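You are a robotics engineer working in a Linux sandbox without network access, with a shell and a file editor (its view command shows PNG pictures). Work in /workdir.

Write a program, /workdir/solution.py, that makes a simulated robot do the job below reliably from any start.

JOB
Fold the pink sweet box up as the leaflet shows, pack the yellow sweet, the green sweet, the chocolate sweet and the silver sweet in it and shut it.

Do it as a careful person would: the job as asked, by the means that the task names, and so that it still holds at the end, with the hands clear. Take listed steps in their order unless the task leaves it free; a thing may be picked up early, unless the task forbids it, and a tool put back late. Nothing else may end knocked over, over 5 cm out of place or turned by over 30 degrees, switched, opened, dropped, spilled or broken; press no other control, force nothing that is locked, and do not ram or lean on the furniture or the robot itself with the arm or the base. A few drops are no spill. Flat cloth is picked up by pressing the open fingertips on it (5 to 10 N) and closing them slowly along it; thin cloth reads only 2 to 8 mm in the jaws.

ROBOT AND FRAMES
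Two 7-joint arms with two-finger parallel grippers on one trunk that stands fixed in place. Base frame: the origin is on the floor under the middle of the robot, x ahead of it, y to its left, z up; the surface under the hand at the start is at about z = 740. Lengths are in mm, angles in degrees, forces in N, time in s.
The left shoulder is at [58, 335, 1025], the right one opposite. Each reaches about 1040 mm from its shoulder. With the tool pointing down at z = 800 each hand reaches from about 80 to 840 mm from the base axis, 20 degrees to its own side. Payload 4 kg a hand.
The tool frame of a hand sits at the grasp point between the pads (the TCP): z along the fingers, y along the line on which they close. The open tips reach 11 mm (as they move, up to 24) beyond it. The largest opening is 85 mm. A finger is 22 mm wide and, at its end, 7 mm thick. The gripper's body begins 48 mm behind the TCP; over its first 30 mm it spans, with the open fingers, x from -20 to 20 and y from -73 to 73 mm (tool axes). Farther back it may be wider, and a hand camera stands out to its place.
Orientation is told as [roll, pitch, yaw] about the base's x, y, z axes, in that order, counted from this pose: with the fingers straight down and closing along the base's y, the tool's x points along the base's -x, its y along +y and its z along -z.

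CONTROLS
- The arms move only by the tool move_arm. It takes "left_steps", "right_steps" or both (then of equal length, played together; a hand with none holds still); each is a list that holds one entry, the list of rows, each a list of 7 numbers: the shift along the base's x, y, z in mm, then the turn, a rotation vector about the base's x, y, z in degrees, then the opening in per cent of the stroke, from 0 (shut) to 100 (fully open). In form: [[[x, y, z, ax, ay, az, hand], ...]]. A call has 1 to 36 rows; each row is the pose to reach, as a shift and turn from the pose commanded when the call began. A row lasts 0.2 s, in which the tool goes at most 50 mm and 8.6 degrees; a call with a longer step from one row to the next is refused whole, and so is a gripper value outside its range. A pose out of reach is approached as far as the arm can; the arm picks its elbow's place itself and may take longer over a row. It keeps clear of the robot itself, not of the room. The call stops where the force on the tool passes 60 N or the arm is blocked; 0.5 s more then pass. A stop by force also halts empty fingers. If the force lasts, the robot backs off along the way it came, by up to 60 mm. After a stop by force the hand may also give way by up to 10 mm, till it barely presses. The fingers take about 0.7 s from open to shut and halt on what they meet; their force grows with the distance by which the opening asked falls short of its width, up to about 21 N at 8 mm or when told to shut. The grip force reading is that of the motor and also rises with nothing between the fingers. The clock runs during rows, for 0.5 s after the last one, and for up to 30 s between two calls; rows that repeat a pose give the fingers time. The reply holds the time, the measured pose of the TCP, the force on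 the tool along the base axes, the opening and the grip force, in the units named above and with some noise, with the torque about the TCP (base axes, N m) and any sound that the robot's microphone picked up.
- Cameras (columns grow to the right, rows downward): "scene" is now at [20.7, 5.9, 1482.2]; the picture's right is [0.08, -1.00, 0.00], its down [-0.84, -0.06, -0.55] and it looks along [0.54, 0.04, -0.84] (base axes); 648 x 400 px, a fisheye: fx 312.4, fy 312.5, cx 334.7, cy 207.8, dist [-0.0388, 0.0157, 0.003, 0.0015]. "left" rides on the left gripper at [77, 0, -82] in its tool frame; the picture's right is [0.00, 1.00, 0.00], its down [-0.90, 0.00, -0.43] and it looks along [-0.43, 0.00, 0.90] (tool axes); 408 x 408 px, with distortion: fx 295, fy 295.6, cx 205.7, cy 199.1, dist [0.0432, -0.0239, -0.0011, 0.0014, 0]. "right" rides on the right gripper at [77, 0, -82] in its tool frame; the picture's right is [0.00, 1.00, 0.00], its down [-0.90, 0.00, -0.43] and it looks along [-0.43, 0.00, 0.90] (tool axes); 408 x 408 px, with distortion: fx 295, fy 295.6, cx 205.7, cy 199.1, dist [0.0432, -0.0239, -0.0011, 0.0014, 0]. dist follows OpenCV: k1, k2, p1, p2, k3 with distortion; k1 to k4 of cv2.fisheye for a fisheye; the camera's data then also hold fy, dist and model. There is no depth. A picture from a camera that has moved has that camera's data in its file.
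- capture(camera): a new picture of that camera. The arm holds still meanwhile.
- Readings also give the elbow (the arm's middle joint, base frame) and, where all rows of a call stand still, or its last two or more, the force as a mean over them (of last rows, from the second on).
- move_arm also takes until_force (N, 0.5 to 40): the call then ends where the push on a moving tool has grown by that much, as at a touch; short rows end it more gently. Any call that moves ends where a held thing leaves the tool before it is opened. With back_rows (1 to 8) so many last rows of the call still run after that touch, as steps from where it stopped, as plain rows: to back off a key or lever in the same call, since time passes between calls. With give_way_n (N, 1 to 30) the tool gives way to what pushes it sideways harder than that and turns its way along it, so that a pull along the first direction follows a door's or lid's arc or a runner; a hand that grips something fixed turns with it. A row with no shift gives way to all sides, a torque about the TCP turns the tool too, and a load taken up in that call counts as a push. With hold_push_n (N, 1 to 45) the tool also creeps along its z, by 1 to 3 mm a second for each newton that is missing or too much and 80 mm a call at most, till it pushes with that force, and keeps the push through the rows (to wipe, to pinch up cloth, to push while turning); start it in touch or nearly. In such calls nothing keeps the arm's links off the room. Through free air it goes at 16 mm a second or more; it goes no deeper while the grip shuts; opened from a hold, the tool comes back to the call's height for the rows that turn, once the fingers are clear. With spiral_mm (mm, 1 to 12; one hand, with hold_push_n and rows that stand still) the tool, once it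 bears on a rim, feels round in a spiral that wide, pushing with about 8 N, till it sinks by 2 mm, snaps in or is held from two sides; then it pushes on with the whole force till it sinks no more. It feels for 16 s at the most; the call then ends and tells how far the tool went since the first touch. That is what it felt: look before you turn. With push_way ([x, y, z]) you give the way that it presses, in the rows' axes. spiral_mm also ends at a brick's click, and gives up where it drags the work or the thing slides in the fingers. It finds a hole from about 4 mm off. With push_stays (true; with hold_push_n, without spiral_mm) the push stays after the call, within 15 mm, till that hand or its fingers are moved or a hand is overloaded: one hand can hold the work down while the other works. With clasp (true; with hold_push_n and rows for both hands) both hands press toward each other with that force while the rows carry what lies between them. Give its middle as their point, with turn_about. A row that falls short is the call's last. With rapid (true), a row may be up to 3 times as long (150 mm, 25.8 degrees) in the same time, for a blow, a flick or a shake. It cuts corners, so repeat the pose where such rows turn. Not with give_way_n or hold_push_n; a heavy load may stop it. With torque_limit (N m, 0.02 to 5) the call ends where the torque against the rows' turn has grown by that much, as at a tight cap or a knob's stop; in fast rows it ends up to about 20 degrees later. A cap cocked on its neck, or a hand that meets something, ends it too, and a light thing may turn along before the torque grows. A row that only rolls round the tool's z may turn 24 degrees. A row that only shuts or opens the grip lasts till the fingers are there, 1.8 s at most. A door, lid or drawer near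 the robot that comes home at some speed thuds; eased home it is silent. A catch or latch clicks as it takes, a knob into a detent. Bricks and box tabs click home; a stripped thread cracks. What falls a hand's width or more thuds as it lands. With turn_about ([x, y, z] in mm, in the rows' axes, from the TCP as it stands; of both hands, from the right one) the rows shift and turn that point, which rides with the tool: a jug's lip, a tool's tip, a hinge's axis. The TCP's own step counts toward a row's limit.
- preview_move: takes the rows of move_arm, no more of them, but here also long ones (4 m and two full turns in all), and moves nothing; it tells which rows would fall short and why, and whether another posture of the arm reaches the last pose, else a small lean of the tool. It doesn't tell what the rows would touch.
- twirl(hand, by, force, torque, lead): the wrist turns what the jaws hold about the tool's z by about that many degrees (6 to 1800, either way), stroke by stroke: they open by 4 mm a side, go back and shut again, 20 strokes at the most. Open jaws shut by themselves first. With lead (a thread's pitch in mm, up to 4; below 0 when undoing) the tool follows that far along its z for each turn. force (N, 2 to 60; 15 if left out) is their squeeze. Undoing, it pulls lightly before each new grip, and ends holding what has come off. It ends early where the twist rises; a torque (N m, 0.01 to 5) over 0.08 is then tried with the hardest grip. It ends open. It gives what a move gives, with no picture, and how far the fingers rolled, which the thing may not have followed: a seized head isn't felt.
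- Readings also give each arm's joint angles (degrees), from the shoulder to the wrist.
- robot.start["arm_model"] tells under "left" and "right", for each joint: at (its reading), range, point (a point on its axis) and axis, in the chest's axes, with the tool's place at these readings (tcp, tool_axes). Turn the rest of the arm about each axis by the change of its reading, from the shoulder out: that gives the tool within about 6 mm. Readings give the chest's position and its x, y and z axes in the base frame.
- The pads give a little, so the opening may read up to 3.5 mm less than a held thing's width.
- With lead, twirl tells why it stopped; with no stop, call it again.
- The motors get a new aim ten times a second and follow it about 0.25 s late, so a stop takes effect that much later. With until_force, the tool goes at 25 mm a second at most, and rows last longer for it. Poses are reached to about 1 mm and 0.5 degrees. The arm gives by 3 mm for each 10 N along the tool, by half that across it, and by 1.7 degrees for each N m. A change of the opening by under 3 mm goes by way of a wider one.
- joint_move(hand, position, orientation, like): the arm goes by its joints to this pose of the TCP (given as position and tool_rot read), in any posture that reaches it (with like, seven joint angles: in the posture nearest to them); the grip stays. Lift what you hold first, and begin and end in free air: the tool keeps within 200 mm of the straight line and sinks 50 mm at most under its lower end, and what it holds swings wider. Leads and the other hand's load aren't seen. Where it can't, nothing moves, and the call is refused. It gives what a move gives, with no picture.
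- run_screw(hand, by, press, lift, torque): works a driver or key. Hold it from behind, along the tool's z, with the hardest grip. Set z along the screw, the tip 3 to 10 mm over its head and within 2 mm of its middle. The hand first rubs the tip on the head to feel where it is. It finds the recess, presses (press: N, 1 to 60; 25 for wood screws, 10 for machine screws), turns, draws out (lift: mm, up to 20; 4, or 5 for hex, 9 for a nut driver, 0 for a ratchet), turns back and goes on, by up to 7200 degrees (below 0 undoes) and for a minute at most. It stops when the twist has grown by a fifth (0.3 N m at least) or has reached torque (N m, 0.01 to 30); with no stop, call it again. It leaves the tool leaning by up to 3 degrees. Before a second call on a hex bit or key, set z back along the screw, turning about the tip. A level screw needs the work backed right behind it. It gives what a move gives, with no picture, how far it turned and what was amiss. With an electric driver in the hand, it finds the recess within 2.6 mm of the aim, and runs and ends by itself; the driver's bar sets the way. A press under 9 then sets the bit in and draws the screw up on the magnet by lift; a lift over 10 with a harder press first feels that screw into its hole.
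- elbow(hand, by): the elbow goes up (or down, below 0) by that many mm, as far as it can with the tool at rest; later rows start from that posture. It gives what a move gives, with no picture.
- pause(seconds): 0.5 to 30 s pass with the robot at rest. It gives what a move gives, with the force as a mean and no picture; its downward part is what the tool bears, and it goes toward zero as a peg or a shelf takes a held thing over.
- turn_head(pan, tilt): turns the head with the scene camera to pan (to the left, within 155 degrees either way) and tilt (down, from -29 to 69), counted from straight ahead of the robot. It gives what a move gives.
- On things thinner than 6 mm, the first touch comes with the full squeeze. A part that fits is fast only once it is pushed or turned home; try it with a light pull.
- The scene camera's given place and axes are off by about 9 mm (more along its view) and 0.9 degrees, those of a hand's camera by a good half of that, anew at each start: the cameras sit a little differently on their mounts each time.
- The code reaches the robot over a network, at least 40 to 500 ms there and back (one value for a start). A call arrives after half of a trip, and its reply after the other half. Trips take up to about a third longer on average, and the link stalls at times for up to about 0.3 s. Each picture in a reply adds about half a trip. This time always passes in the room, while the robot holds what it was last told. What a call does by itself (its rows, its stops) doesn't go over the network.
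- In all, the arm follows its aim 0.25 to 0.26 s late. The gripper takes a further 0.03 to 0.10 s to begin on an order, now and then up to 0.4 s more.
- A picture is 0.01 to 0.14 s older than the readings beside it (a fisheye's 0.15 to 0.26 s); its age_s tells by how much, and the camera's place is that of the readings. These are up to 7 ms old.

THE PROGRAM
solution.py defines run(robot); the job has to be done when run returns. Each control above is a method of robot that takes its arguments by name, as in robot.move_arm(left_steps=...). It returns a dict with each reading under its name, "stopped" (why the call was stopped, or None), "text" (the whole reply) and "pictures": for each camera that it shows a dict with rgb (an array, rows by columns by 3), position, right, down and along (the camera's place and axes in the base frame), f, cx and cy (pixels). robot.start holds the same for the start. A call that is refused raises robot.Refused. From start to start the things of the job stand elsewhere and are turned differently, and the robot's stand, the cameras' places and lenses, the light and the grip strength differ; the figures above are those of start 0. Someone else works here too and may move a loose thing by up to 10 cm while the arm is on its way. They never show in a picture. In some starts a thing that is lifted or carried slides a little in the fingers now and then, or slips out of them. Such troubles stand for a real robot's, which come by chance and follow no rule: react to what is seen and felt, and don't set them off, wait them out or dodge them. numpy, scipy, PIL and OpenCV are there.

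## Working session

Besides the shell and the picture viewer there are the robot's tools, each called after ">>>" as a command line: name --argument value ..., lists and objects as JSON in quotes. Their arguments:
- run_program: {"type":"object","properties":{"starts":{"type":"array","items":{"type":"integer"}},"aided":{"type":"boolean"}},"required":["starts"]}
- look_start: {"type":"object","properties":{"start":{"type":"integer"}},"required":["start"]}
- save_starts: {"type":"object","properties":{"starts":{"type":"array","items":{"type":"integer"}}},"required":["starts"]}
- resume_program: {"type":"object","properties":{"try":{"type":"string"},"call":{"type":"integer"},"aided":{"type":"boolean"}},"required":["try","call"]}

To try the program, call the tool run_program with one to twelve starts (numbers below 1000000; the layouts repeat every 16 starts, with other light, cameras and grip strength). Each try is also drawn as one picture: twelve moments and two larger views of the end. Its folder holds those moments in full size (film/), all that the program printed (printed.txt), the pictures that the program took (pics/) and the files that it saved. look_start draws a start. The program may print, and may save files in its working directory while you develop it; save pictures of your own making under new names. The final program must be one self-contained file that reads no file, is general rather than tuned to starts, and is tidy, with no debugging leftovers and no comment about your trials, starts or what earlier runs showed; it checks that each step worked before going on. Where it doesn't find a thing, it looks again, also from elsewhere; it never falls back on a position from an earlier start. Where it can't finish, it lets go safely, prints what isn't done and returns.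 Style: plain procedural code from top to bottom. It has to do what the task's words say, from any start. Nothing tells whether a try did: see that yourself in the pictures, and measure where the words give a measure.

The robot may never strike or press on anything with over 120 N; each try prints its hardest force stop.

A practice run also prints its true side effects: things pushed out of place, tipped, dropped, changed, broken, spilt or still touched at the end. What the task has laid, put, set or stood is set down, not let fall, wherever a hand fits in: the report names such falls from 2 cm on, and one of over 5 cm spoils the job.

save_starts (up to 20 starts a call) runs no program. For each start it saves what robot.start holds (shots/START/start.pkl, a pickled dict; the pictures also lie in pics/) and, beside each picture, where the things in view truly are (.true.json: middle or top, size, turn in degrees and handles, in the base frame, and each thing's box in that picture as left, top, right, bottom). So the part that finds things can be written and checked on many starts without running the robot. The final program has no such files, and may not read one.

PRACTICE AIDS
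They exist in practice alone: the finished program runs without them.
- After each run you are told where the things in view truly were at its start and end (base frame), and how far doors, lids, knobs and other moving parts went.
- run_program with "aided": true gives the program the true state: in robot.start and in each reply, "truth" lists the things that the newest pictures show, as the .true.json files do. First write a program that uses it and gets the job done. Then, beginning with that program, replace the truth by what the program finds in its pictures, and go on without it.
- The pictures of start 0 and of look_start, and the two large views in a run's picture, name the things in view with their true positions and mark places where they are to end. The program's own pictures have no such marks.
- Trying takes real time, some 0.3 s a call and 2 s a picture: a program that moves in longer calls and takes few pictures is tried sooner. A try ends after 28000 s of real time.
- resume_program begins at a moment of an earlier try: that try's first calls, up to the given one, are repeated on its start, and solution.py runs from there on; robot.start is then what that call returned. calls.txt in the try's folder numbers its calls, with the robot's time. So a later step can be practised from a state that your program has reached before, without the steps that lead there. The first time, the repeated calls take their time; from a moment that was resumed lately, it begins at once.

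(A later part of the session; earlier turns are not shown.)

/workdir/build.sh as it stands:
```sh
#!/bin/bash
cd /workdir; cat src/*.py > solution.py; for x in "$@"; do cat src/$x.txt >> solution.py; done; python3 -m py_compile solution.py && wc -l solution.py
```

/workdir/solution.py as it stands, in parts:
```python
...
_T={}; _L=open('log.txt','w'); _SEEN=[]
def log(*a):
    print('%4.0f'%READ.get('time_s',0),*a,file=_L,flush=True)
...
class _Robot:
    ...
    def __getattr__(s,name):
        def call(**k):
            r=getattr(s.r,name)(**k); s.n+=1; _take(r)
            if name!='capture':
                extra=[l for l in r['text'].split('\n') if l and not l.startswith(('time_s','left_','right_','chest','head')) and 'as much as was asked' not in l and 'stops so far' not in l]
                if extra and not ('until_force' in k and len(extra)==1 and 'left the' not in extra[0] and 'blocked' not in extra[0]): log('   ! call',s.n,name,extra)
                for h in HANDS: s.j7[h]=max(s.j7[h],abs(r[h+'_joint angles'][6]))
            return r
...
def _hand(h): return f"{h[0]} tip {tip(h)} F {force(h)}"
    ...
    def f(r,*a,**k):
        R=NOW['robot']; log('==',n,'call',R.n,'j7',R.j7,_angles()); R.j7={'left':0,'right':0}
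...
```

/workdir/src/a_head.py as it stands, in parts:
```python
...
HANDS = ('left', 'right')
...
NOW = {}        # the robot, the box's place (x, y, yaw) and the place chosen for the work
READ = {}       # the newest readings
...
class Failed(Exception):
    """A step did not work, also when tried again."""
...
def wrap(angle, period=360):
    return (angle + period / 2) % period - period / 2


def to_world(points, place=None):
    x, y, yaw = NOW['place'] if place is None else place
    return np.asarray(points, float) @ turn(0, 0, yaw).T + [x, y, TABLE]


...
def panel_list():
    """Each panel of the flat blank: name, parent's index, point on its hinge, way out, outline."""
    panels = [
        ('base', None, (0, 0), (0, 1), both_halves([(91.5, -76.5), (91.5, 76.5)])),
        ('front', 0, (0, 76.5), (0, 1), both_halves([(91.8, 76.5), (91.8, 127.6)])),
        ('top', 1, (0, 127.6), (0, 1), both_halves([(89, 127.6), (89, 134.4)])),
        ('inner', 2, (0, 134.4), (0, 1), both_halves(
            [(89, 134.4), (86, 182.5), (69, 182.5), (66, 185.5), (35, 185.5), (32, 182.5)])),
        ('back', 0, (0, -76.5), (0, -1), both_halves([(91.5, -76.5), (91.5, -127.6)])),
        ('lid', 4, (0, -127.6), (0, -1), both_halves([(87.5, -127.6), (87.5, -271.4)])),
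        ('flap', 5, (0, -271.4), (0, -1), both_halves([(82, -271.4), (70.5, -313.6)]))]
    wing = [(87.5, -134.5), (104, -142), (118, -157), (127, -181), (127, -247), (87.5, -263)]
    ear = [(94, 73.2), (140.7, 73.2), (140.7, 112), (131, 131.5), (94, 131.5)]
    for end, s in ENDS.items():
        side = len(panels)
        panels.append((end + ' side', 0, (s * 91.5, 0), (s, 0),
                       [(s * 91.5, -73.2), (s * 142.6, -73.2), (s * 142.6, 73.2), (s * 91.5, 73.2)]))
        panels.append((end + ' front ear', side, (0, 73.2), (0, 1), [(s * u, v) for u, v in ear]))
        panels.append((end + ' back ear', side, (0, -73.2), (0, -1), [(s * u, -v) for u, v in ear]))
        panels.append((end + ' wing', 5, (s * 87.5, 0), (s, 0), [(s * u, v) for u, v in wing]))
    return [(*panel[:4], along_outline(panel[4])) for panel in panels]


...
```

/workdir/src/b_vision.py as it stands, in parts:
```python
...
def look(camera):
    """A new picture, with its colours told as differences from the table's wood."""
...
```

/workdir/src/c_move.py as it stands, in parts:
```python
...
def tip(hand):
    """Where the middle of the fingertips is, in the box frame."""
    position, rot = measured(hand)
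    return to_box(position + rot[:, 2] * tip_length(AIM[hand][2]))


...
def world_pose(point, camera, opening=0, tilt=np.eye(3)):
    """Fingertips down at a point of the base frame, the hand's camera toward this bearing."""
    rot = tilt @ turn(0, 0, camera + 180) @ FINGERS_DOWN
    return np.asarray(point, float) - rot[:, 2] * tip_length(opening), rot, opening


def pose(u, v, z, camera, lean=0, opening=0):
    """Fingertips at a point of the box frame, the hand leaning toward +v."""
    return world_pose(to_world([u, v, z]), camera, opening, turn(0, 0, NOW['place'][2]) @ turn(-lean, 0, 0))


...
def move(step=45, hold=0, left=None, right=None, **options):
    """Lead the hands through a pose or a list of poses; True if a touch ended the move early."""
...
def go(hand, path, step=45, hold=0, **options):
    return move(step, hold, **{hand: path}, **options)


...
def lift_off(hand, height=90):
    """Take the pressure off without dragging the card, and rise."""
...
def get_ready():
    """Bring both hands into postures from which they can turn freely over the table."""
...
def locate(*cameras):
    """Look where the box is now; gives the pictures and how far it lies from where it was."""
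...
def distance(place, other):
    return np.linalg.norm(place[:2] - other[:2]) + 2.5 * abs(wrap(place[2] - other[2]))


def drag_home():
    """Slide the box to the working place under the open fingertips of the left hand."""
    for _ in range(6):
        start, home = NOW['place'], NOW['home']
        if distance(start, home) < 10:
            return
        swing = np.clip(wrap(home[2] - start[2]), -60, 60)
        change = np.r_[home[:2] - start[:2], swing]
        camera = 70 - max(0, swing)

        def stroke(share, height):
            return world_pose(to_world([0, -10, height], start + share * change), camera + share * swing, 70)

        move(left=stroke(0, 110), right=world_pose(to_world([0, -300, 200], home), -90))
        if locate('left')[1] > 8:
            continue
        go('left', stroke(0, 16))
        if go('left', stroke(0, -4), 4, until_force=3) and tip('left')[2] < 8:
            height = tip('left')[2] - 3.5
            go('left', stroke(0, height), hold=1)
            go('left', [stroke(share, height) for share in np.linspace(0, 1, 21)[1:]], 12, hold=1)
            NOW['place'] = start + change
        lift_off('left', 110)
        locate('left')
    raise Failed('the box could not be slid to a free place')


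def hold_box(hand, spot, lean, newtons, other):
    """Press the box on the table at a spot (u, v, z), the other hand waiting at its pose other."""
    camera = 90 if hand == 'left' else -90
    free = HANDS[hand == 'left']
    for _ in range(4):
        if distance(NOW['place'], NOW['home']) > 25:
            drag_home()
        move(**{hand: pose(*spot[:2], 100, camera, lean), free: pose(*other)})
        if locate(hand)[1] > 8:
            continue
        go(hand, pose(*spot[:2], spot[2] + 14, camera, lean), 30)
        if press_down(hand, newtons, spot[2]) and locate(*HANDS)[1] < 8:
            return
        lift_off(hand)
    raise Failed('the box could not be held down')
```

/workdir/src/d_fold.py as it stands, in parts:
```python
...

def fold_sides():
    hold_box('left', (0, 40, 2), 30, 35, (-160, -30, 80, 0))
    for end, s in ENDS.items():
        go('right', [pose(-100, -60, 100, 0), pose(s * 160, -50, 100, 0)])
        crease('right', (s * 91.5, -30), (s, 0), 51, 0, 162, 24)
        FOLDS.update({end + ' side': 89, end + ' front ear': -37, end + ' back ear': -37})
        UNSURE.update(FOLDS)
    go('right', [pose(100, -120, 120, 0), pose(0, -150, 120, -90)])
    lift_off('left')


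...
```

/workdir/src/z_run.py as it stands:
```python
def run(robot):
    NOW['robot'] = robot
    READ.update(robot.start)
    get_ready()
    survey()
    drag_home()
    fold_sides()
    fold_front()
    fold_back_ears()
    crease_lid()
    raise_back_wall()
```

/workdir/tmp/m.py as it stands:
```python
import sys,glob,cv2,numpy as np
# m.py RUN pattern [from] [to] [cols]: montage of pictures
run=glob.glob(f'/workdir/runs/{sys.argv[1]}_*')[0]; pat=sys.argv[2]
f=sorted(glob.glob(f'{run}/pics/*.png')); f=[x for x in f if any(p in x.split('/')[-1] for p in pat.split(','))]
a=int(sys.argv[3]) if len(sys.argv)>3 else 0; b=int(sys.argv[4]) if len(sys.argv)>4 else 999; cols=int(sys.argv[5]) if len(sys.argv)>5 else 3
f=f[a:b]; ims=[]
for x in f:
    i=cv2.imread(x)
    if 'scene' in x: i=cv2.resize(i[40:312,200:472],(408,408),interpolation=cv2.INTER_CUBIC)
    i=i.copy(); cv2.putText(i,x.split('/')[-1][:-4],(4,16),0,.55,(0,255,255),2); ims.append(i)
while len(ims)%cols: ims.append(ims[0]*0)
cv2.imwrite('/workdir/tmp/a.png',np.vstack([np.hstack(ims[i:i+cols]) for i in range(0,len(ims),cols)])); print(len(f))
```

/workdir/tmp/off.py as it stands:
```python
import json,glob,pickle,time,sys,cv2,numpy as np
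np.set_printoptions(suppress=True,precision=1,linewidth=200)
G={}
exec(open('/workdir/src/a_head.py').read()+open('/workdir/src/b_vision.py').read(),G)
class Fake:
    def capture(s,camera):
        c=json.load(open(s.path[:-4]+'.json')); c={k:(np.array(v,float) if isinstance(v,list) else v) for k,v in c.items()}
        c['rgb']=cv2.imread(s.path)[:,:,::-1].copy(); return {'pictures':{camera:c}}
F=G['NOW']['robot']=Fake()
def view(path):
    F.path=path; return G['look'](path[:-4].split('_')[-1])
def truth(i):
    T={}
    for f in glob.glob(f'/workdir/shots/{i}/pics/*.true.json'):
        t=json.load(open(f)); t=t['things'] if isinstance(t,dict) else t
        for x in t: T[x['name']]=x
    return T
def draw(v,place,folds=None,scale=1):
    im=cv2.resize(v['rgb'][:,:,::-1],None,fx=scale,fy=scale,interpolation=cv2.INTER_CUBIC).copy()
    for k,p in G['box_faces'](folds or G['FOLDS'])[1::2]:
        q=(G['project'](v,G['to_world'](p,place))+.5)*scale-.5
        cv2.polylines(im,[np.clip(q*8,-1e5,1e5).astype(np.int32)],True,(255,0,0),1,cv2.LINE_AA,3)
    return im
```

>>> run_program --starts '[14,7]' --aided true

```text
start 14: the program crashed; ended at 142 s after 89 calls; force stops 0; side effects: none; picture: runs/051_start14/film.png
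truly, at the start (base frame, mm): pink sweet box middle [447.0, -134.0, 741.0], turned 142.0 degrees; yellow sweet middle [468.0, 250.0, 753.0], turned 100.0 degrees; pink sweet box inside top [446.0, -136.0, 743.0], turned 142.0 degrees; green sweet middle [455.0, 323.0, 753.0], turned 100.0 degrees; chocolate sweet middle [395.0, 237.0, 753.0], turned 100.0 degrees; silver sweet middle [382.0, 310.0, 752.0], turned 100.0 degrees; pink sweet box left side middle [539.0, -206.0, 741.0], turned to -0.0 degrees (shut 90.0, open 0.0); pink sweet box left front ear middle [602.0, -125.0, 741.0], turned to -0.0 degrees (shut 90.0, open 0.0); pink sweet box front wall middle [509.0, -53.0, 741.0], turned to -0.0 degrees (shut 90.0, open 0.0); pink sweet box wall top middle [527.0, -30.0, 741.0], turned to -0.0 degrees (shut 90.0, open 0.0); pink sweet box inner wall middle [544.0, -8.0, 741.0], turned to -0.0 degrees (shut 90.0, open 0.0); sweets tray middle [425.0, 280.0, 746.0], turned 100.0 degrees; pink sweet box left back ear middle [477.0, -286.0, 741.0], turned to 0.0 degrees (shut 90.0, open 0.0); pink sweet box back wall middle [384.0, -216.0, 741.0], turned to -0.0 degrees (shut 90.0, open 0.0); sweet box leaflet middle [782.0, -148.0, 873.0], turned -77.0 degrees; pink sweet box right side middle [354.0, -63.0, 741.0], turned to 0.0 degrees (shut 90.0, open 0.0)
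truly, at the end (base frame, mm): pink sweet box middle [443.0, -137.0, 741.0], turned 144.0 degrees; yellow sweet middle [468.0, 250.0, 753.0], turned 100.0 degrees; pink sweet box inside top [442.0, -139.0, 743.0], turned 144.0 degrees; green sweet middle [455.0, 323.0, 753.0], turned 100.0 degrees; chocolate sweet middle [395.0, 237.0, 753.0], turned 100.0 degrees; silver sweet middle [382.0, 310.0, 752.0], turned 100.0 degrees; pink sweet box back wall middle [382.0, -220.0, 742.0], turned to 0.0 degrees (shut 90.0, open 0.0); pink sweet box front wall middle [503.0, -55.0, 742.0], turned to 0.0 degrees (shut 90.0, open 0.0); pink sweet box right side middle [348.0, -68.0, 742.0], turned to 0.0 degrees (shut 90.0, open 0.0); pink sweet box left side middle [537.0, -207.0, 742.0], turned to 0.0 degrees (shut 90.0, open 0.0); pink sweet box wall top middle [520.0, -32.0, 742.0], turned to -0.0 degrees (shut 90.0, open 0.0); pink sweet box right back ear middle [288.0, -150.0, 742.0], turned to 0.0 degrees (shut 90.0, open 0.0); pink sweet box left back ear middle [476.0, -289.0, 742.0], turned to 0.0 degrees (shut 90.0, open 0.0); pink sweet box right front ear middle [409.0, 15.0, 742.0], turned to -0.0 degrees (shut 90.0, open 0.0); pink sweet box left front ear middle [598.0, -124.0, 742.0], turned to -0.0 degrees (shut 90.0, open 0.0); pink sweet box inner wall middle [537.0, -9.0, 742.0], turned to -0.0 degrees (shut 90.0, open 0.0)
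truly, parts that move: pink sweet box left side turns from 90 (shut) to 0 (open) degrees: -0 at the start, -0 to -0 on the way, 0 at the end; pink sweet box left front ear turns from 90 (shut) to 0 (open) degrees: -0 at the start, -0 to -0 on the way, -0 at the end; pink sweet box front wall turns from 90 (shut) to 0 (open) degrees: -0 at the start, -0 to -0 on the way, 0 at the end; pink sweet box wall top turns from 90 (shut) to 0 (open) degrees: -0 at the start, -0 to -0 on the way, -0 at the end; pink sweet box inner wall turns from 90 (shut) to 0 (open) degrees: -0 at the start, -0 to -0 on the way, -0 at the end; pink sweet box left back ear turns from 90 (shut) to 0 (open) degrees: 0 at the start, 0 to 0 on the way, 0 at the end; pink sweet box back wall turns from 90 (shut) to 0 (open) degrees: -0 at the start, -0 to -0 on the way, 0 at the end; pink sweet box right side turns from 90 (shut) to 0 (open) degrees: 0 at the start, 0 to 0 on the way, 0 at the end
Traceback (most recent call last):
  File "solution.py", line 788, in run
    try: _run(_Robot(robot))
         ~~~~^^^^^^^^^^^^^^^
  File "solution.py", line 734, in run
    drag_home()
    ~~~~~~~~~^^
  File "solution.py", line 772, in g
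    r=f(*a,**k); after(r,*a,**k); return r
  File "solution.py", line 506, in drag_home
    raise Failed('the box could not be slid to a free place')
<run_path>.Failed: the box could not be slid to a free place

start 7: the program crashed; ended at 149 s after 89 calls; force stops 0; side effects: none; picture: runs/051_start7/film.png
truly, at the start (base frame, mm): pink sweet box middle [405.0, -164.0, 741.0], turned -171.0 degrees; yellow sweet middle [500.0, 163.0, 753.0], turned 57.0 degrees; pink sweet box inside top [405.0, -166.0, 743.0], turned -171.0 degrees; green sweet middle [540.0, 225.0, 753.0], turned 57.0 degrees; chocolate sweet middle [438.0, 204.0, 753.0], turned 57.0 degrees; silver sweet middle [478.0, 266.0, 752.0], turned 57.0 degrees; pink sweet box front wall middle [390.0, -63.0, 741.0], turned to -0.0 degrees (shut 90.0, open 0.0); pink sweet box left front ear middle [505.0, -45.0, 741.0], turned to -0.0 degrees (shut 90.0, open 0.0); pink sweet box left side middle [521.0, -147.0, 741.0], turned to 0.0 degrees (shut 90.0, open 0.0); sweets tray middle [489.0, 214.0, 746.0], turned 57.0 degrees; pink sweet box wall top middle [385.0, -35.0, 741.0], turned to -0.0 degrees (shut 90.0, open 0.0); pink sweet box inner wall middle [381.0, -7.0, 741.0], turned to -0.0 degrees (shut 90.0, open 0.0); sweet box leaflet middle [676.0, -214.0, 873.0], turned -85.0 degrees; pink sweet box back wall middle [421.0, -265.0, 741.0], turned to -0.0 degrees (shut 90.0, open 0.0); pink sweet box left back ear middle [536.0, -247.0, 741.0], turned to 0.0 degrees (shut 90.0, open 0.0); pink sweet box right front ear middle [274.0, -81.0, 741.0], turned to -0.0 degrees (shut 90.0, open 0.0)
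truly, at the end (base frame, mm): pink sweet box middle [367.0, -251.0, 741.0], turned -173.0 degrees; yellow sweet middle [500.0, 163.0, 753.0], turned 57.0 degrees; pink sweet box inside top [367.0, -253.0, 743.0], turned -173.0 degrees; chocolate sweet middle [438.0, 204.0, 753.0], turned 57.0 degrees; pink sweet box back wall middle [380.0, -353.0, 742.0], turned to 0.0 degrees (shut 90.0, open 0.0); pink sweet box right side middle [251.0, -266.0, 742.0], turned to 0.1 degrees (shut 90.0, open 0.0); pink sweet box front wall middle [353.0, -150.0, 741.0], turned to -0.0 degrees (shut 90.0, open 0.0); pink sweet box left side middle [483.0, -236.0, 742.0], turned to 0.1 degrees (shut 90.0, open 0.0); pink sweet box wall top middle [350.0, -121.0, 741.0], turned to 0.0 degrees (shut 90.0, open 0.0); pink sweet box right back ear middle [264.0, -367.0, 742.0], turned to 0.1 degrees (shut 90.0, open 0.0); pink sweet box left back ear middle [496.0, -337.0, 742.0], turned to 0.1 degrees (shut 90.0, open 0.0); pink sweet box right front ear middle [237.0, -165.0, 742.0], turned to -0.0 degrees (shut 90.0, open 0.0); pink sweet box left front ear middle [469.0, -134.0, 742.0], turned to 0.0 degrees (shut 90.0, open 0.0); pink sweet box inner wall middle [346.0, -93.0, 742.0], turned to -0.0 degrees (shut 90.0, open 0.0); pink sweet box lid flap middle [405.0, -540.0, 741.0], turned to 0.0 degrees (shut 90.0, open 0.0); pink sweet box lid middle [393.0, -449.0, 742.0], turned to -0.0 degrees (shut 90.0, open 0.0)
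truly, parts that move: pink sweet box front wall turns from 90 (shut) to 0 (open) degrees: -0 at the start, -0 to -0 on the way, -0 at the end; pink sweet box left front ear turns from 90 (shut) to 0 (open) degrees: -0 at the start, -0 to -0 on the way, 0 at the end; pink sweet box left side turns from 90 (shut) to 0 (open) degrees: 0 at the start, 0 to 0.1 on the way, 0.1 at the end; pink sweet box wall top turns from 90 (shut) to 0 (open) degrees: -0 at the start, -0 to -0 on the way, 0 at the end; pink sweet box inner wall turns from 90 (shut) to 0 (open) degrees: -0 at the start, -0 to -0 on the way, -0 at the end; pink sweet box back wall turns from 90 (shut) to 0 (open) degrees: -0 at the start, -0 to -0 on the way, 0 at the end; pink sweet box left back ear turns from 90 (shut) to 0 (open) degrees: 0 at the start, 0 to 0.1 on the way, 0.1 at the end; pink sweet box right front ear turns from 90 (shut) to 0 (open) degrees: -0 at the start, -0 to -0 on the way, -0 at the end
Traceback (most recent call last):
  File "solution.py", line 788, in run
    try: _run(_Robot(robot))
         ~~~~^^^^^^^^^^^^^^^
  File "solution.py", line 734, in run
    drag_home()
    ~~~~~~~~~^^
  File "solution.py", line 772, in g
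    r=f(*a,**k); after(r,*a,**k); return r
  File "solution.py", line 506, in drag_home
    raise Failed('the box could not be slid to a free place')
<run_path>.Failed: the box could not be slid to a free place
```

```bash
cd /workdir; cat runs/051_start14/log.txt; head -12 runs/051_start7/log.txt; python3 tmp/m.py 051 left,right 2 10 4
```

```text
   0    ! call 2 move_arm ["left joints allow a turn about the tool's z of: [360.0, -40.0]", "right joints allow a turn about the tool's z of: [340.0, -70.0]"]
  22    ! call 6 move_arm ["left joints allow a turn about the tool's z of: [350.0, -60.0]", "right joints allow a turn about the tool's z of: [100.0, -250.0]"]
  25    ! call 8 move_arm ["left joints allow a turn about the tool's z of: [350.0, -80.0]", "right joints allow a turn about the tool's z of: [90.0, -340.0]"]
  31    ! call 11 move_arm ["left joints allow a turn about the tool's z of: [270.0, -170.0]", "right joints allow a turn about the tool's z of: [180.0, -250.0]"]
  34    ! call 14 move_arm ["left joints allow a turn about the tool's z of: [350.0, -90.0]", "right joints allow a turn about the tool's z of: [150.0, -330.0]"]
  37 survey [ 447.7 -133.9  -37.6] err [0.7 0.1 0.4] home [ 440. -125.    0.] {'left': [-2.9, 1.6, 3.4, -0.2, 0.1, -0.5], 'right': [-3.6, 6.1, -3.6, 0.5, 0.1, 0.6], 'scene': [11.8, 5.0, 5.3, -1.2, -0.7, 0.4]}
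  37    ! call 17 move_arm ["left joints allow a turn about the tool's z of: [290.0, -120.0]", "right joints allow a turn about the tool's z of: [110.0, -320.0]"]
  44  locate 19 ('left',) moved 1.6 err [ 1.7 -0.   0.2] mis [0.02, 0.01]
  44    ! call 20 move_arm ["left joints allow a turn about the tool's z of: [290.0, -120.0]"]
  48    ! call 22 move_arm ["left joints allow a turn about the tool's z of: [290.0, -120.0]"]
  49    ! call 23 move_arm ["left joints allow a turn about the tool's z of: [330.0, -90.0]"]
  54    ! call 24 move_arm ["left joints allow a turn about the tool's z of: [330.0, -80.0]"]
  55    ! call 25 move_arm ["left joints allow a turn about the tool's z of: [330.0, -80.0]"]
  57  locate 28 ('left',) moved 106.2 err [ 2.   0.1 -0.3] mis [0.02, 0.02]
  57    ! call 29 move_arm ["left joints allow a turn about the tool's z of: [290.0, -110.0]", "right joints allow a turn about the tool's z of: [110.0, -320.0]"]
  61  locate 31 ('left',) moved 0.3 err [ 1.8  0.1 -0.3] mis [0.02, 0.01]
  61    ! call 32 move_arm ["left joints allow a turn about the tool's z of: [290.0, -120.0]"]
  64    ! call 34 move_arm ["left joints allow a turn about the tool's z of: [290.0, -120.0]"]
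  65    ! call 35 move_arm ["left joints allow a turn about the tool's z of: [330.0, -90.0]"]
  70    ! call 36 move_arm ["left joints allow a turn about the tool's z of: [330.0, -90.0]"]
  72    ! call 37 move_arm ["left joints allow a turn about the tool's z of: [330.0, -80.0]"]
  74  locate 40 ('left',) moved 105.5 err [ 2.3 -0.  -0.1] mis [0.02, 0.01]
  74    ! call 41 move_arm ["left joints allow a turn about the tool's z of: [290.0, -110.0]", "right joints allow a turn about the tool's z of: [110.0, -320.0]"]
  77  locate 43 ('left',) moved 0.4 err [ 2.1  0.1 -0.2] mis [0.02, 0.01]
  77    ! call 44 move_arm ["left joints allow a turn about the tool's z of: [290.0, -120.0]"]
  80    ! call 46 move_arm ["left joints allow a turn about the tool's z of: [290.0, -120.0]"]
  82    ! call 47 move_arm ["left joints allow a turn about the tool's z of: [330.0, -90.0]"]
  86    ! call 48 move_arm ["left joints allow a turn about the tool's z of: [330.0, -80.0]"]
  88    ! call 49 move_arm ["left joints allow a turn about the tool's z of: [330.0, -80.0]"]
  90  locate 52 ('left',) moved 104.8 err [1.9 0.1 0. ] mis [0.02, 0.02]
  90    ! call 53 move_arm ["left joints allow a turn about the tool's z of: [290.0, -110.0]", "right joints allow a turn about the tool's z of: [110.0, -320.0]"]
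  94  locate 55 ('left',) moved 0.4 err [ 1.7  0.2 -0. ] mis [0.01, 0.01]
  94    ! call 56 move_arm ["left joints allow a turn about the tool's z of: [300.0, -120.0]"]
  97    ! call 58 move_arm ["left joints allow a turn about the tool's z of: [300.0, -120.0]"]
  98    ! call 59 move_arm ["left joints allow a turn about the tool's z of: [330.0, -90.0]"]
 103    ! call 60 move_arm ["left joints allow a turn about the tool's z of: [330.0, -80.0]"]
 104    ! call 61 move_arm ["left joints allow a turn about the tool's z of: [330.0, -80.0]"]
 106  locate 64 ('left',) moved 104.4 err [2.2 0.6 0.2] mis [0.02, 0.02]
 106    ! call 65 move_arm ["left joints allow a turn about the tool's z of: [290.0, -110.0]", "right joints allow a turn about the tool's z of: [110.0, -320.0]"]
 110  locate 67 ('left',) moved 0.5 err [1.9 0.5 0.1] mis [0.01, 0.01]
 110    ! call 68 move_arm ["left joints allow a turn about the tool's z of: [300.0, -120.0]"]
 113    ! call 70 move_arm ["left joints allow a turn about the tool's z of: [300.0, -120.0]"]
 114    ! call 71 move_arm ["left joints allow a turn about the tool's z of: [330.0, -90.0]"]
 119    ! call 72 move_arm ["left joints allow a turn about the tool's z of: [330.0, -90.0]"]
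 120    ! call 73 move_arm ["left joints allow a turn about the tool's z of: [330.0, -80.0]"]
 122  locate 76 ('left',) moved 104.4 err [ 2.7  0.9 -0.6] mis [0.02, 0.02]
 122    ! call 77 move_arm ["left joints allow a turn about the tool's z of: [290.0, -110.0]", "right joints allow a turn about the tool's z of: [110.0, -320.0]"]
 126  locate 79 ('left',) moved 0.4 err [ 2.4  1.  -0.7] mis [0.02, 0.01]
 126    ! call 80 move_arm ["left joints allow a turn about the tool's z of: [300.0, -120.0]"]
 130    ! call 82 move_arm ["left joints allow a turn about the tool's z of: [300.0, -120.0]"]
 131    ! call 83 move_arm ["left joints allow a turn about the tool's z of: [330.0, -90.0]"]
 136    ! call 84 move_arm ["left joints allow a turn about the tool's z of: [330.0, -90.0]"]
 137    ! call 85 move_arm ["left joints allow a turn about the tool's z of: [330.0, -80.0]"]
 139  locate 88 ('left',) moved 104.3 err [ 1.6 -0.1 -0.5] mis [0.02, 0.02]
 139 END  [ 1.6 -0.1 -0.5]
   0    ! call 2 move_arm ["left joints allow a turn about the tool's z of: [360.0, -40.0]", "right joints allow a turn about the tool's z of: [350.0, -10.0]"]
  25    ! call 6 move_arm ["left joints allow a turn about the tool's z of: [350.0, -60.0]", "right joints allow a turn about the tool's z of: [100.0, -250.0]"]
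  28    ! call 8 move_arm ["left joints allow a turn about the tool's z of: [360.0, -70.0]", "right joints allow a turn about the tool's z of: [90.0, -340.0]"]
  34    ! call 11 move_arm ["left joints allow a turn about the tool's z of: [270.0, -170.0]", "right joints allow a turn about the tool's z of: [190.0, -250.0]"]
  39    ! call 14 move_arm ["left joints allow a turn about the tool's z of: [350.0, -90.0]", "right joints allow a turn about the tool's z of: [150.0, -330.0]"]
  42 survey [ 404.5 -164.     8.7] err [-0.5 -0.  -0.3] home [ 365. -255.    0.] {'left': [4.8, 3.0, -2.2, -0.1, -0.3, 0.2], 'right': [-4.9, -7.7, 6.5, -0.3, 0.6, 0.0], 'scene': [-0.5, -7.9, 8.5, -0.4, 0.8, 0.2]}
  42    ! call 17 move_arm ["left joints allow a turn about the tool's z of: [330.0, -70.0]", "right joints allow a turn about the tool's z of: [180.0, -300.0]"]
  50  locate 19 ('left',) moved 0.5 err [-0.5 -0.2 -0.5] mis [0.01, 0.01]
  50    ! call 20 move_arm ["left joints allow a turn about the tool's z of: [340.0, -80.0]"]
  54    ! call 22 move_arm ["left joints allow a turn about the tool's z of: [340.0, -80.0]"]
  55    ! call 23 move_arm ["left joints allow a turn about the tool's z of: [320.0, -60.0]"]
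  60    ! call 24 move_arm ["left joints allow a turn about the tool's z of: [320.0, -60.0]"]
8
```

View /workdir/tmp/a.png

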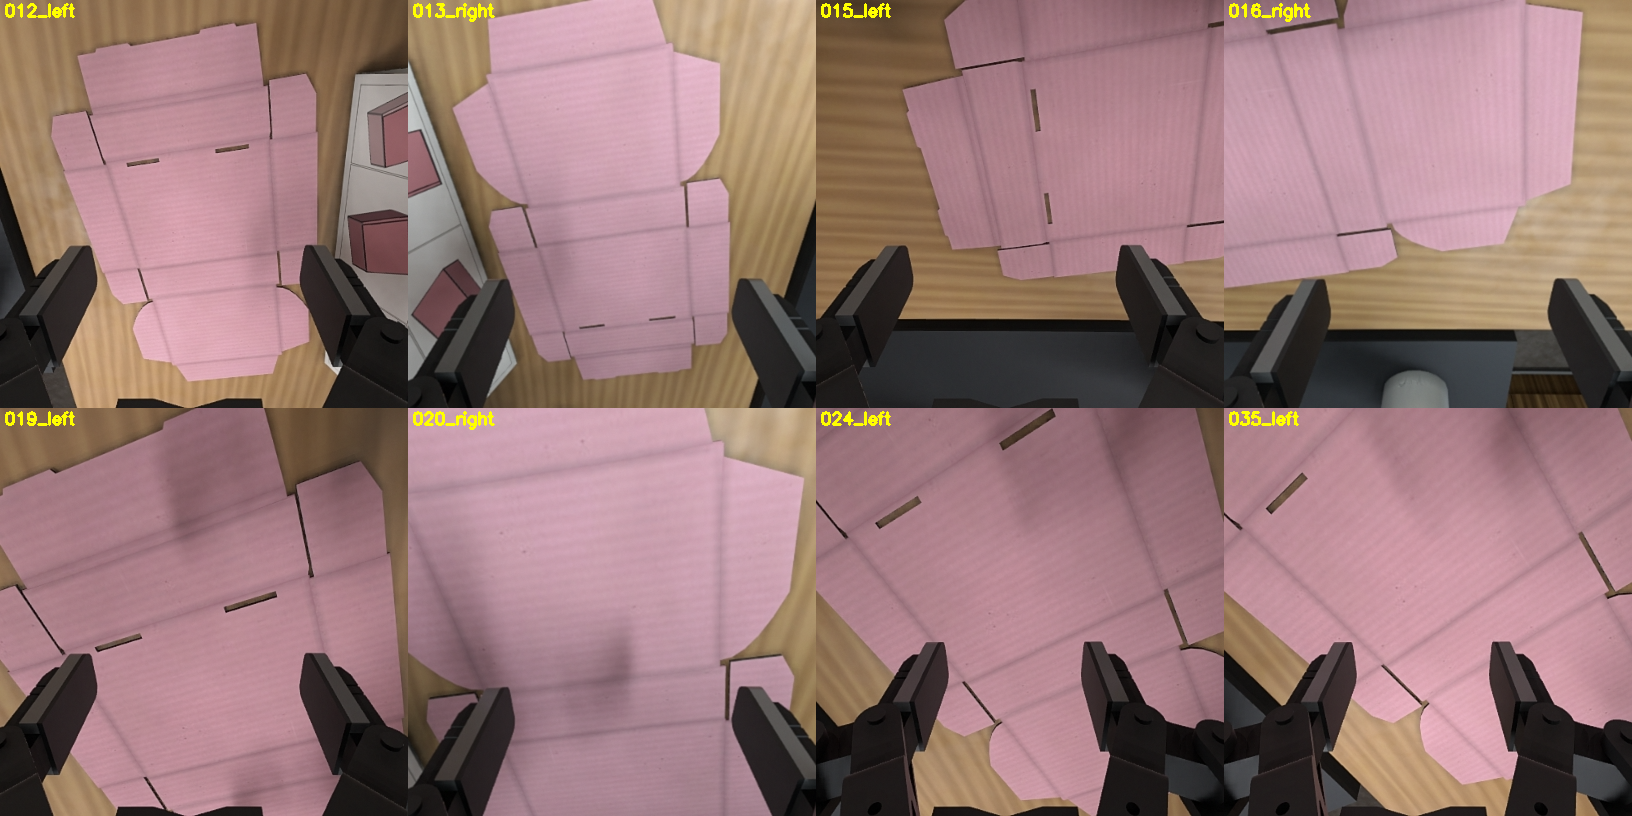

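```bash
cd /workdir; sed -i "s/'chest','head'))/'chest','head','left joints','right joints'))/" src/debug.txt; cat > src/x1.txt <<'E'

def _box(): b=_T['pink sweet box']; return b['centre'],wrap(b['yaw']+180)
def _exp(robot):
    NOW['robot']=robot; READ.update(robot.start); get_ready(); b=_T['pink sweet box']; NOW['place']=np.array([*b['centre'][:2],wrap(b['yaw']+180)])
    go('right',world_pose([400,-450,1000],-90))
    for opening,depth,change in ((70,3.5,[0,0,20]),(70,8,[0,0,20]),(100,3.5,[0,0,-20]),(35,3.5,[0,0,-20]),(0,3.5,[0,0,20]),(70,3.5,[-30,0,0]),(70,3.5,[0,30,0])):
        look('scene'); b=_T['pink sweet box']; start=NOW['place']=np.array([*b['centre'][:2],wrap(b['yaw']+180)]); change=np.array(change,float)
        stroke=lambda s,h:world_pose(to_world([0,-10,h],start+s*change),60+s*change[2],opening)
        go('left',stroke(0,60)); go('left',stroke(0,16)); t=go('left',stroke(0,-4),4,until_force=3); h=tip('left')[2]-depth; log('touch',opening,depth,change,t,_hand('left'),_box())
        go('left',stroke(0,h),hold=1); log(' pressed',_hand('left'),READ['left_moment'],READ['left_gripper_width'])
        for a in (0,.5):
            go('left',[stroke(a+s,h) for s in np.linspace(0,.5,8)[1:]]); log(' ',_hand('left'),READ['left_moment'],READ['left_gripper_width'],_box())
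        lift_off('left',60)
_run=_exp
E
./build.sh debug x1
```

```text
804 solution.py
```

>>> run_program --starts '[14]' --aided true

```text
start 14: the program ran to its end; ended at 115 s after 77 calls; force stops 0; side effects: none; picture: runs/052_start14/film.png
truly, at the start (base frame, mm): pink sweet box middle [447.0, -134.0, 741.0], turned 142.0 degrees; yellow sweet middle [468.0, 250.0, 753.0], turned 100.0 degrees; pink sweet box inside top [446.0, -136.0, 743.0], turned 142.0 degrees; green sweet middle [455.0, 323.0, 753.0], turned 100.0 degrees; chocolate sweet middle [395.0, 237.0, 753.0], turned 100.0 degrees; silver sweet middle [382.0, 310.0, 752.0], turned 100.0 degrees; pink sweet box left side middle [539.0, -206.0, 741.0], turned to -0.0 degrees (shut 90.0, open 0.0); pink sweet box left front ear middle [602.0, -125.0, 741.0], turned to -0.0 degrees (shut 90.0, open 0.0); pink sweet box front wall middle [509.0, -53.0, 741.0], turned to -0.0 degrees (shut 90.0, open 0.0); pink sweet box wall top middle [527.0, -30.0, 741.0], turned to -0.0 degrees (shut 90.0, open 0.0); pink sweet box inner wall middle [544.0, -8.0, 741.0], turned to -0.0 degrees (shut 90.0, open 0.0); sweets tray middle [425.0, 280.0, 746.0], turned 100.0 degrees; pink sweet box left back ear middle [477.0, -286.0, 741.0], turned to 0.0 degrees (shut 90.0, open 0.0); pink sweet box back wall middle [384.0, -216.0, 741.0], turned to -0.0 degrees (shut 90.0, open 0.0); sweet box leaflet middle [782.0, -148.0, 873.0], turned -77.0 degrees; pink sweet box right side middle [354.0, -63.0, 741.0], turned to 0.0 degrees (shut 90.0, open 0.0)
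truly, at the end (base frame, mm): pink sweet box middle [435.0, -119.0, 741.0], turned 144.0 degrees; yellow sweet middle [468.0, 250.0, 753.0], turned 100.0 degrees; green sweet middle [455.0, 323.0, 753.0], turned 100.0 degrees; chocolate sweet middle [395.0, 237.0, 753.0], turned 100.0 degrees; silver sweet middle [382.0, 310.0, 752.0], turned 100.0 degrees; pink sweet box back wall middle [374.0, -202.0, 742.0], turned to 0.0 degrees (shut 90.0, open 0.0); pink sweet box front wall middle [495.0, -37.0, 742.0], turned to 0.0 degrees (shut 90.0, open 0.0); pink sweet box right side middle [340.0, -50.0, 742.0], turned to 0.0 degrees (shut 90.0, open 0.0); pink sweet box left side middle [529.0, -189.0, 742.0], turned to 0.1 degrees (shut 90.0, open 0.0); pink sweet box wall top middle [512.0, -14.0, 742.0], turned to -0.0 degrees (shut 90.0, open 0.0); pink sweet box right back ear middle [280.0, -133.0, 742.0], turned to 0.1 degrees (shut 90.0, open 0.0); pink sweet box right front ear middle [401.0, 32.0, 742.0], turned to 0.0 degrees (shut 90.0, open 0.0); pink sweet box left back ear middle [469.0, -271.0, 742.0], turned to 0.1 degrees (shut 90.0, open 0.0); pink sweet box inner wall middle [529.0, 9.0, 742.0], turned to -0.0 degrees (shut 90.0, open 0.0); pink sweet box lid middle [317.0, -280.0, 742.0], turned to -0.0 degrees (shut 90.0, open 0.0); pink sweet box right lid wing middle [229.0, -220.0, 742.0], turned to 0.0 degrees (shut 90.0, open 0.0)
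truly, parts that move: pink sweet box left side turns from 90 (shut) to 0 (open) degrees: -0 at the start, -0 to 0.1 on the way, 0.1 at the end; pink sweet box left front ear turns from 90 (shut) to 0 (open) degrees: -0 at the start, -0 to -0 on the way, -0 at the end; pink sweet box front wall turns from 90 (shut) to 0 (open) degrees: -0 at the start, -0 to -0 on the way, 0 at the end; pink sweet box wall top turns from 90 (shut) to 0 (open) degrees: -0 at the start, -0 to -0 on the way, -0 at the end; pink sweet box inner wall turns from 90 (shut) to 0 (open) degrees: -0 at the start, -0 to -0 on the way, -0 at the end; pink sweet box left back ear turns from 90 (shut) to 0 (open) degrees: 0 at the start, 0 to 0.1 on the way, 0.1 at the end; pink sweet box back wall turns from 90 (shut) to 0 (open) degrees: -0 at the start, -0 to -0 on the way, 0 at the end; pink sweet box right side turns from 90 (shut) to 0 (open) degrees: 0 at the start, 0 to 0 on the way, 0 at the end
```

```bash
cd /workdir; cat runs/052_start14/log.txt
```

```text
  30 touch 70 3.5 [ 0.  0. 20.] True l tip [ 0.5 -8.8  4.4] F [-0.2  0.5  0. ] ([447.0, -134.0, 741.0], -38.0)
  31  pressed l tip [ 1.  -8.9  4.2] F [-0.1  0.6  5.1] [0.03, 0.04, -0.03] 59.8
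  33   l tip [ 2.  -8.4  4.3] F [-0.6  1.8  6.2] [0.1, 0.07, -0.13] 59.8 ([446.0, -136.0, 741.0], -37.0)
  35   l tip [ 4.  -9.2  4.1] F [-2.3  1.4  6.4] [0.07, 0.09, -0.1] 60.1 ([446.0, -137.0, 741.0], -37.0)
  42 touch 70 8 [ 0.  0. 20.] True l tip [ -0.5 -10.5   4.4] F [0.6 0.2 0.8] ([446.0, -137.0, 741.0], -37.0)
  43  pressed l tip [  0.4 -10.5   4. ] F [-3.6  0.2 11.7] [0.08, 0.12, 0.02] 60.9
  45   l tip [ 3.  -9.1  3.9] F [-2.   1.4 10.9] [0.07, 0.08, -0.19] 60.0 ([447.0, -137.0, 741.0], -37.0)
  47   l tip [ 5.1 -8.9  4. ] F [-3.1  2.4 11.8] [0.16, 0.14, -0.26] 60.4 ([447.0, -137.0, 741.0], -37.0)
  47    ! call 23 move_arm ['stopped in row 4 (left hand): the held thing left the tool; the commanded pose is now the measured one']
  55 touch 100 3.5 [  0.   0. -20.] True l tip [ 0.5 -9.3  2.9] F [-0.1  0.7  0.7] ([447.0, -137.0, 741.0], -37.0)
  56  pressed l tip [ 0.5 -9.5  2.8] F [-1.1  0.1  4.8] [-0.01, 0.0, -0.01] 85.2
  58   l tip [ -1.  -12.3   2.6] F [ 0.2 -2.1  4.5] [0.08, 0.06, 0.11] 85.5 ([447.0, -137.0, 741.0], -37.0)
  60   l tip [ -3.  -11.5   2.4] F [ 0.7 -0.7  4.9] [0.07, 0.04, 0.15] 85.5 ([447.0, -137.0, 741.0], -37.0)
  68 touch 35 3.5 [  0.   0. -20.] True l tip [  0.6 -10.2   4.1] F [0.6 1.3 0.6] ([447.0, -137.0, 741.0], -37.0)
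  69  pressed l tip [  0.6 -10.3   4. ] F [-2.1  0.6  7.2] [0.04, 0.05, 0.0] 30.2
  71   l tip [ -1.1 -12.    4. ] F [-0.8 -2.   5.4] [-0.03, 0.04, 0.08] 30.1 ([447.0, -136.0, 741.0], -37.0)
  73   l tip [ -2.8 -11.5   4. ] F [-0.8 -2.   4.7] [0.01, 0.07, 0.01] 30.2 ([447.0, -136.0, 741.0], -37.0)
  81 touch 0 3.5 [ 0.  0. 20.] True l tip [ -0.3 -10.3   2.9] F [0.1 0.4 0.1] ([447.0, -136.0, 741.0], -37.0)
  82  pressed l tip [  0.9 -10.2   2.9] F [-2.  -0.   4.8] [0.0, 0.05, 0.02] 0.0
  84   l tip [  2.1 -10.2   2.5] F [-1.  -0.3  5.1] [0.0, 0.04, -0.02] 0.0 ([448.0, -136.0, 741.0], -37.0)
  86   l tip [ 4.2 -9.9  2.7] F [-1.1 -0.6  4.4] [0.0, 0.02, -0.02] 0.0 ([448.0, -136.0, 741.0], -37.0)
  93 touch 70 3.5 [-30.   0.   0.] True l tip [  0.9 -10.    4.1] F [ 0.1  0.8 -0.1] ([448.0, -136.0, 741.0], -37.0)
  94  pressed l tip [  0.8 -10.1   3.9] F [0.1 0.6 6. ] [0.03, 0.05, 0.0] 60.3
  97   l tip [-10.5 -18.2   4.5] F [0.7 2.3 6.8] [0.04, 0.01, 0.0] 57.7 ([442.0, -137.0, 741.0], -37.0)
  99   l tip [-21.8 -26.5   4.6] F [1.9 2.1 8.4] [-0.01, -0.16, 0.0] 57.7 ([433.0, -138.0, 741.0], -37.0)
 106 touch 70 3.5 [ 0. 30.  0.] True l tip [ -0.9 -10.1   4.5] F [-0.1  0.4  0.7] ([433.0, -138.0, 741.0], -37.0)
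 107  pressed l tip [  0.8 -10.4   4.2] F [-2.   1.5  6.7] [0.04, 0.02, 0.02] 60.3
 109   l tip [-5.9 -1.7  4.4] F [-0.2 -1.3  5.4] [-0.1, -0.05, 0.0] 59.9 ([434.0, -131.0, 741.0], -37.0)
 111   l tip [-15.9  11.5   4. ] F [ 1.  -2.1  5.5] [-0.05, 0.02, 0.01] 60.0 ([435.0, -120.0, 741.0], -36.0)
 114 END  [ -2. -19.  -1.]
```

```bash
cd /workdir
cd tmp; cat > t4.py <<'E'
from off import *
d='/workdir/runs/051_start7/pics/'
fs=sorted(glob.glob(d+'*.png'))[3:10]; print([f.split('/')[-1] for f in fs])
V=[view(f) for f in fs]
p=G['search_box'](V[0],[9]); p=G['fit_box'](V[:5],p,(36,16),True)[0]; p,n=G['fit_box'](V,p,(10,5,4),True); print(p,n,G['MOUNT'])
G['NOW']['place']=p; out=[]
for v,(v0,v1) in ((V[2],(-330,-90)),(V[1],(-40,200))):
    s=3; g=G['grid'](np.arange(-150,150,1/s),np.arange(v0,v1,1/s),2)
    im=G['sample'](v['rgb'][:,:,::-1],G['project'](v,G['to_world'](g))).astype(np.uint8)
    for k,q in G['box_faces']({})[1::2]:
        for a in q: cv2.circle(im,(int((a[1]-v0)*s+.5),int((a[0]+150)*s+.5)),1,(255,0,0),-1)
    out.append(im)
cv2.imwrite('a.png',np.hstack(out))
v=V[2]
for vv in (-136,-138,-141,-145,-150,-155,-160,-165,-170,-175,-180,-190,-220,-245,-250,-255,-260,-266,-275,-310):
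    r=[]
    for s in(-1,1):
        us=np.arange(60,145,.2); b=G['sample'](v['colour'][...,1],G['project'](v,G['to_world'](G['grid'](s*us,[vv],1))))[:,0]; r.append(us[np.argmax(b<.22)])
    print(vv,np.round(r,1),end='; ')
E
python3 t4.py
```

```text
['009_scene.png', '012_left.png', '013_right.png', '015_left.png', '016_right.png', '019_left.png', '020_right.png']
[ 404.5 -164.     8.7] 2090 {'left': array([ 4.8,  3. , -2.2, -0.1, -0.3,  0.2]), 'right': array([-4.9, -7.7,  6.5, -0.3,  0.6,  0. ]), 'scene': array([-0.5, -7.9,  8.5, -0.4,  0.8,  0.2])}
-136 [96.4 97.4]; -138 [ 99.2 100. ]; -141 [103.6 104. ]; -145 [107.  107.4]; -150 [111.6 112.2]; -155 [115.2 115.8]; -160 [118.4 119. ]; -165 [121.4 122.2]; -170 [123.8 124.8]; -175 [126.2 127.2]; -180 [128.8 129.4]; -190 [129.2 130. ]; -220 [129.6 130.2]; -245 [129.2 130. ]; -250 [122.2 121.2]; -255 [109.8 109.2]; -260 [97.2 96.4]; -266 [87.8 88. ]; -275 [80.6 81.2]; -310 [60.  71.6]; 
```

View /workdir/tmp/a.png

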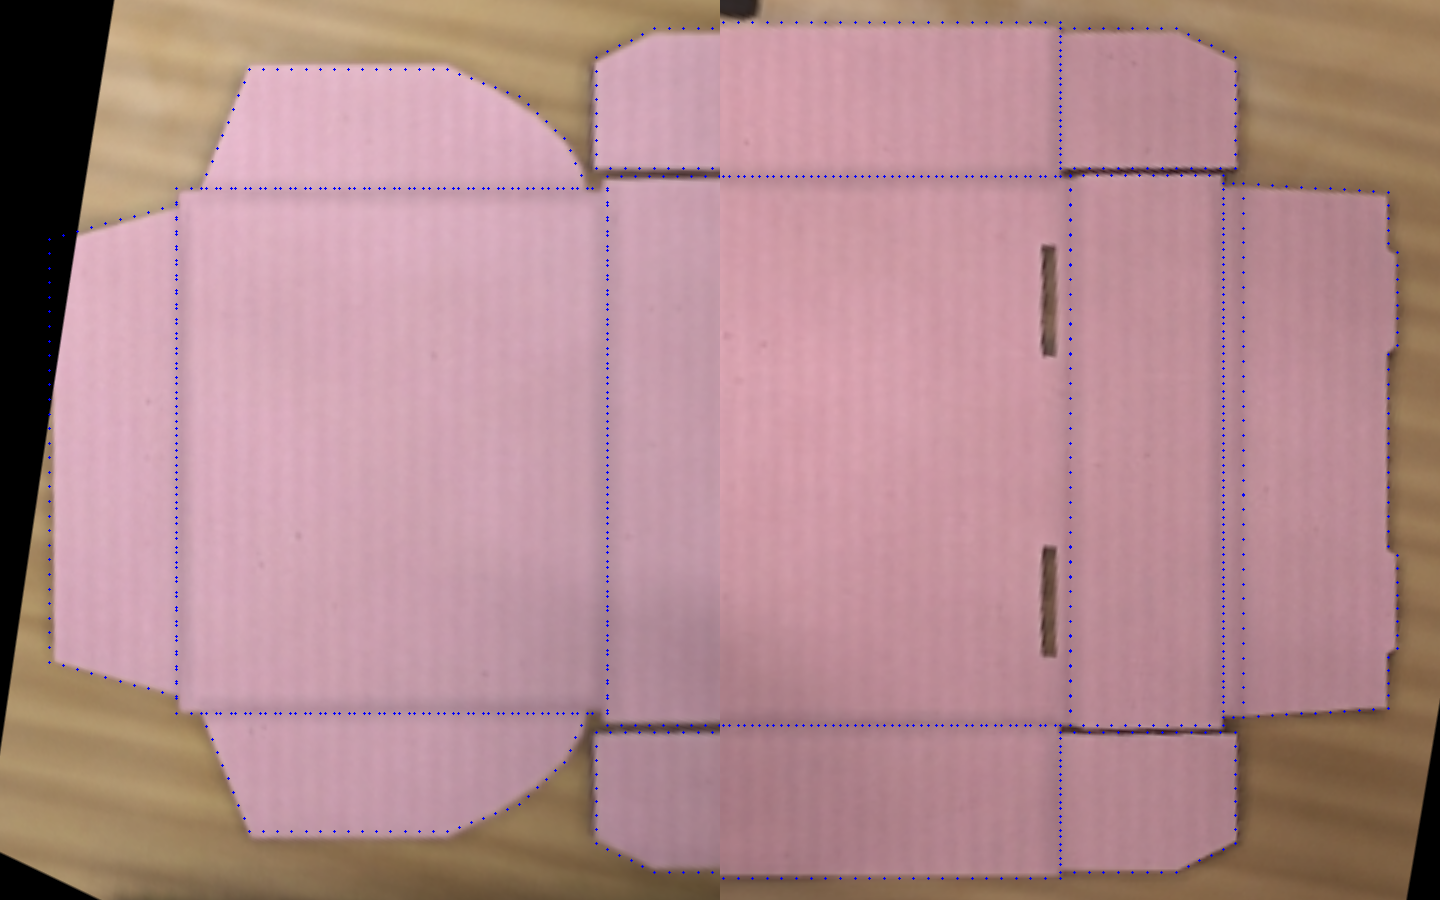

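```bash
cd /workdir; python3 - <<'E'
s=open('src/a_head.py').read()
s=s.replace("wing = [(87.5, -134.5), (104, -142), (118, -157), (127, -181), (127, -247), (87.5, -263)]","wing = [(87.5, -134), (102, -141), (117, -159), (128.8, -181), (128.8, -247), (87.5, -263.5)]")
open('src/a_head.py','w').write(s)
s=open('src/c_move.py').read()
a=s.index("def drag_home"); b=s.index("def hold_box")
s=s[:a]+'''def slide_blank():
    """Slide the flat blank to the working place, a fingertip in each notch between ear and wing."""
    for _ in range(6):
        start, home = NOW['place'], NOW['home']
        if distance(start, home) < 12:
            return
        change = np.r_[home[:2] - start[:2], np.clip(wrap(home[2] - start[2]), -45, 45)]
        square = start[2] - wrap(start[2], 180)
        left_end = 1 if np.sin(np.radians(start[2])) >= 0 else -1

        def in_notches(*stops):
            return {hand: [world_pose(to_world([s * (121.5 + out), -143.3 - out / 2, z], start + share * change),
                                      camera + start[2] - square + share * change[2])
                           for out, z, share in stops]
                    for hand, s, camera in (('left', left_end, 90), ('right', -left_end, -90))}

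        move(**in_notches((12, 130, 0)))
        if locate(*HANDS)[1] > 8:
            continue
        move(**in_notches((9, 10, 0)))
        move(3, hold=1, **in_notches((9, -1.5, 0), (-1, -1.5, 0)))
        move(10, hold=2, **in_notches(*[(-1, -1.5, share) for share in np.linspace(0, 1, 13)[1:]]))
        move(4, **in_notches((8, -1, 1), (8, 10, 1)))
        move(**in_notches((8, 130, 1)))
        NOW['place'] = start + change
        locate(*HANDS)
    raise Failed('the box could not be slid to a free place')


'''+s[b:]
s=s.replace('''        if distance(NOW['place'], NOW['home']) > 25:
            drag_home()
''','')
open('src/c_move.py','w').write(s)
s=open('src/d_fold.py').read()
s=s.replace("def fold_sides():\n","def fold_sides():\n    move(left=pose(0, 60, 150, 90), right=pose(-100, -200, 150, -90))\n")
open('src/d_fold.py','w').write(s)
E
sed -i 's/drag_home/slide_blank/' src/z_run.py src/debug.txt; ./build.sh debug
```

```text
791 solution.py
```

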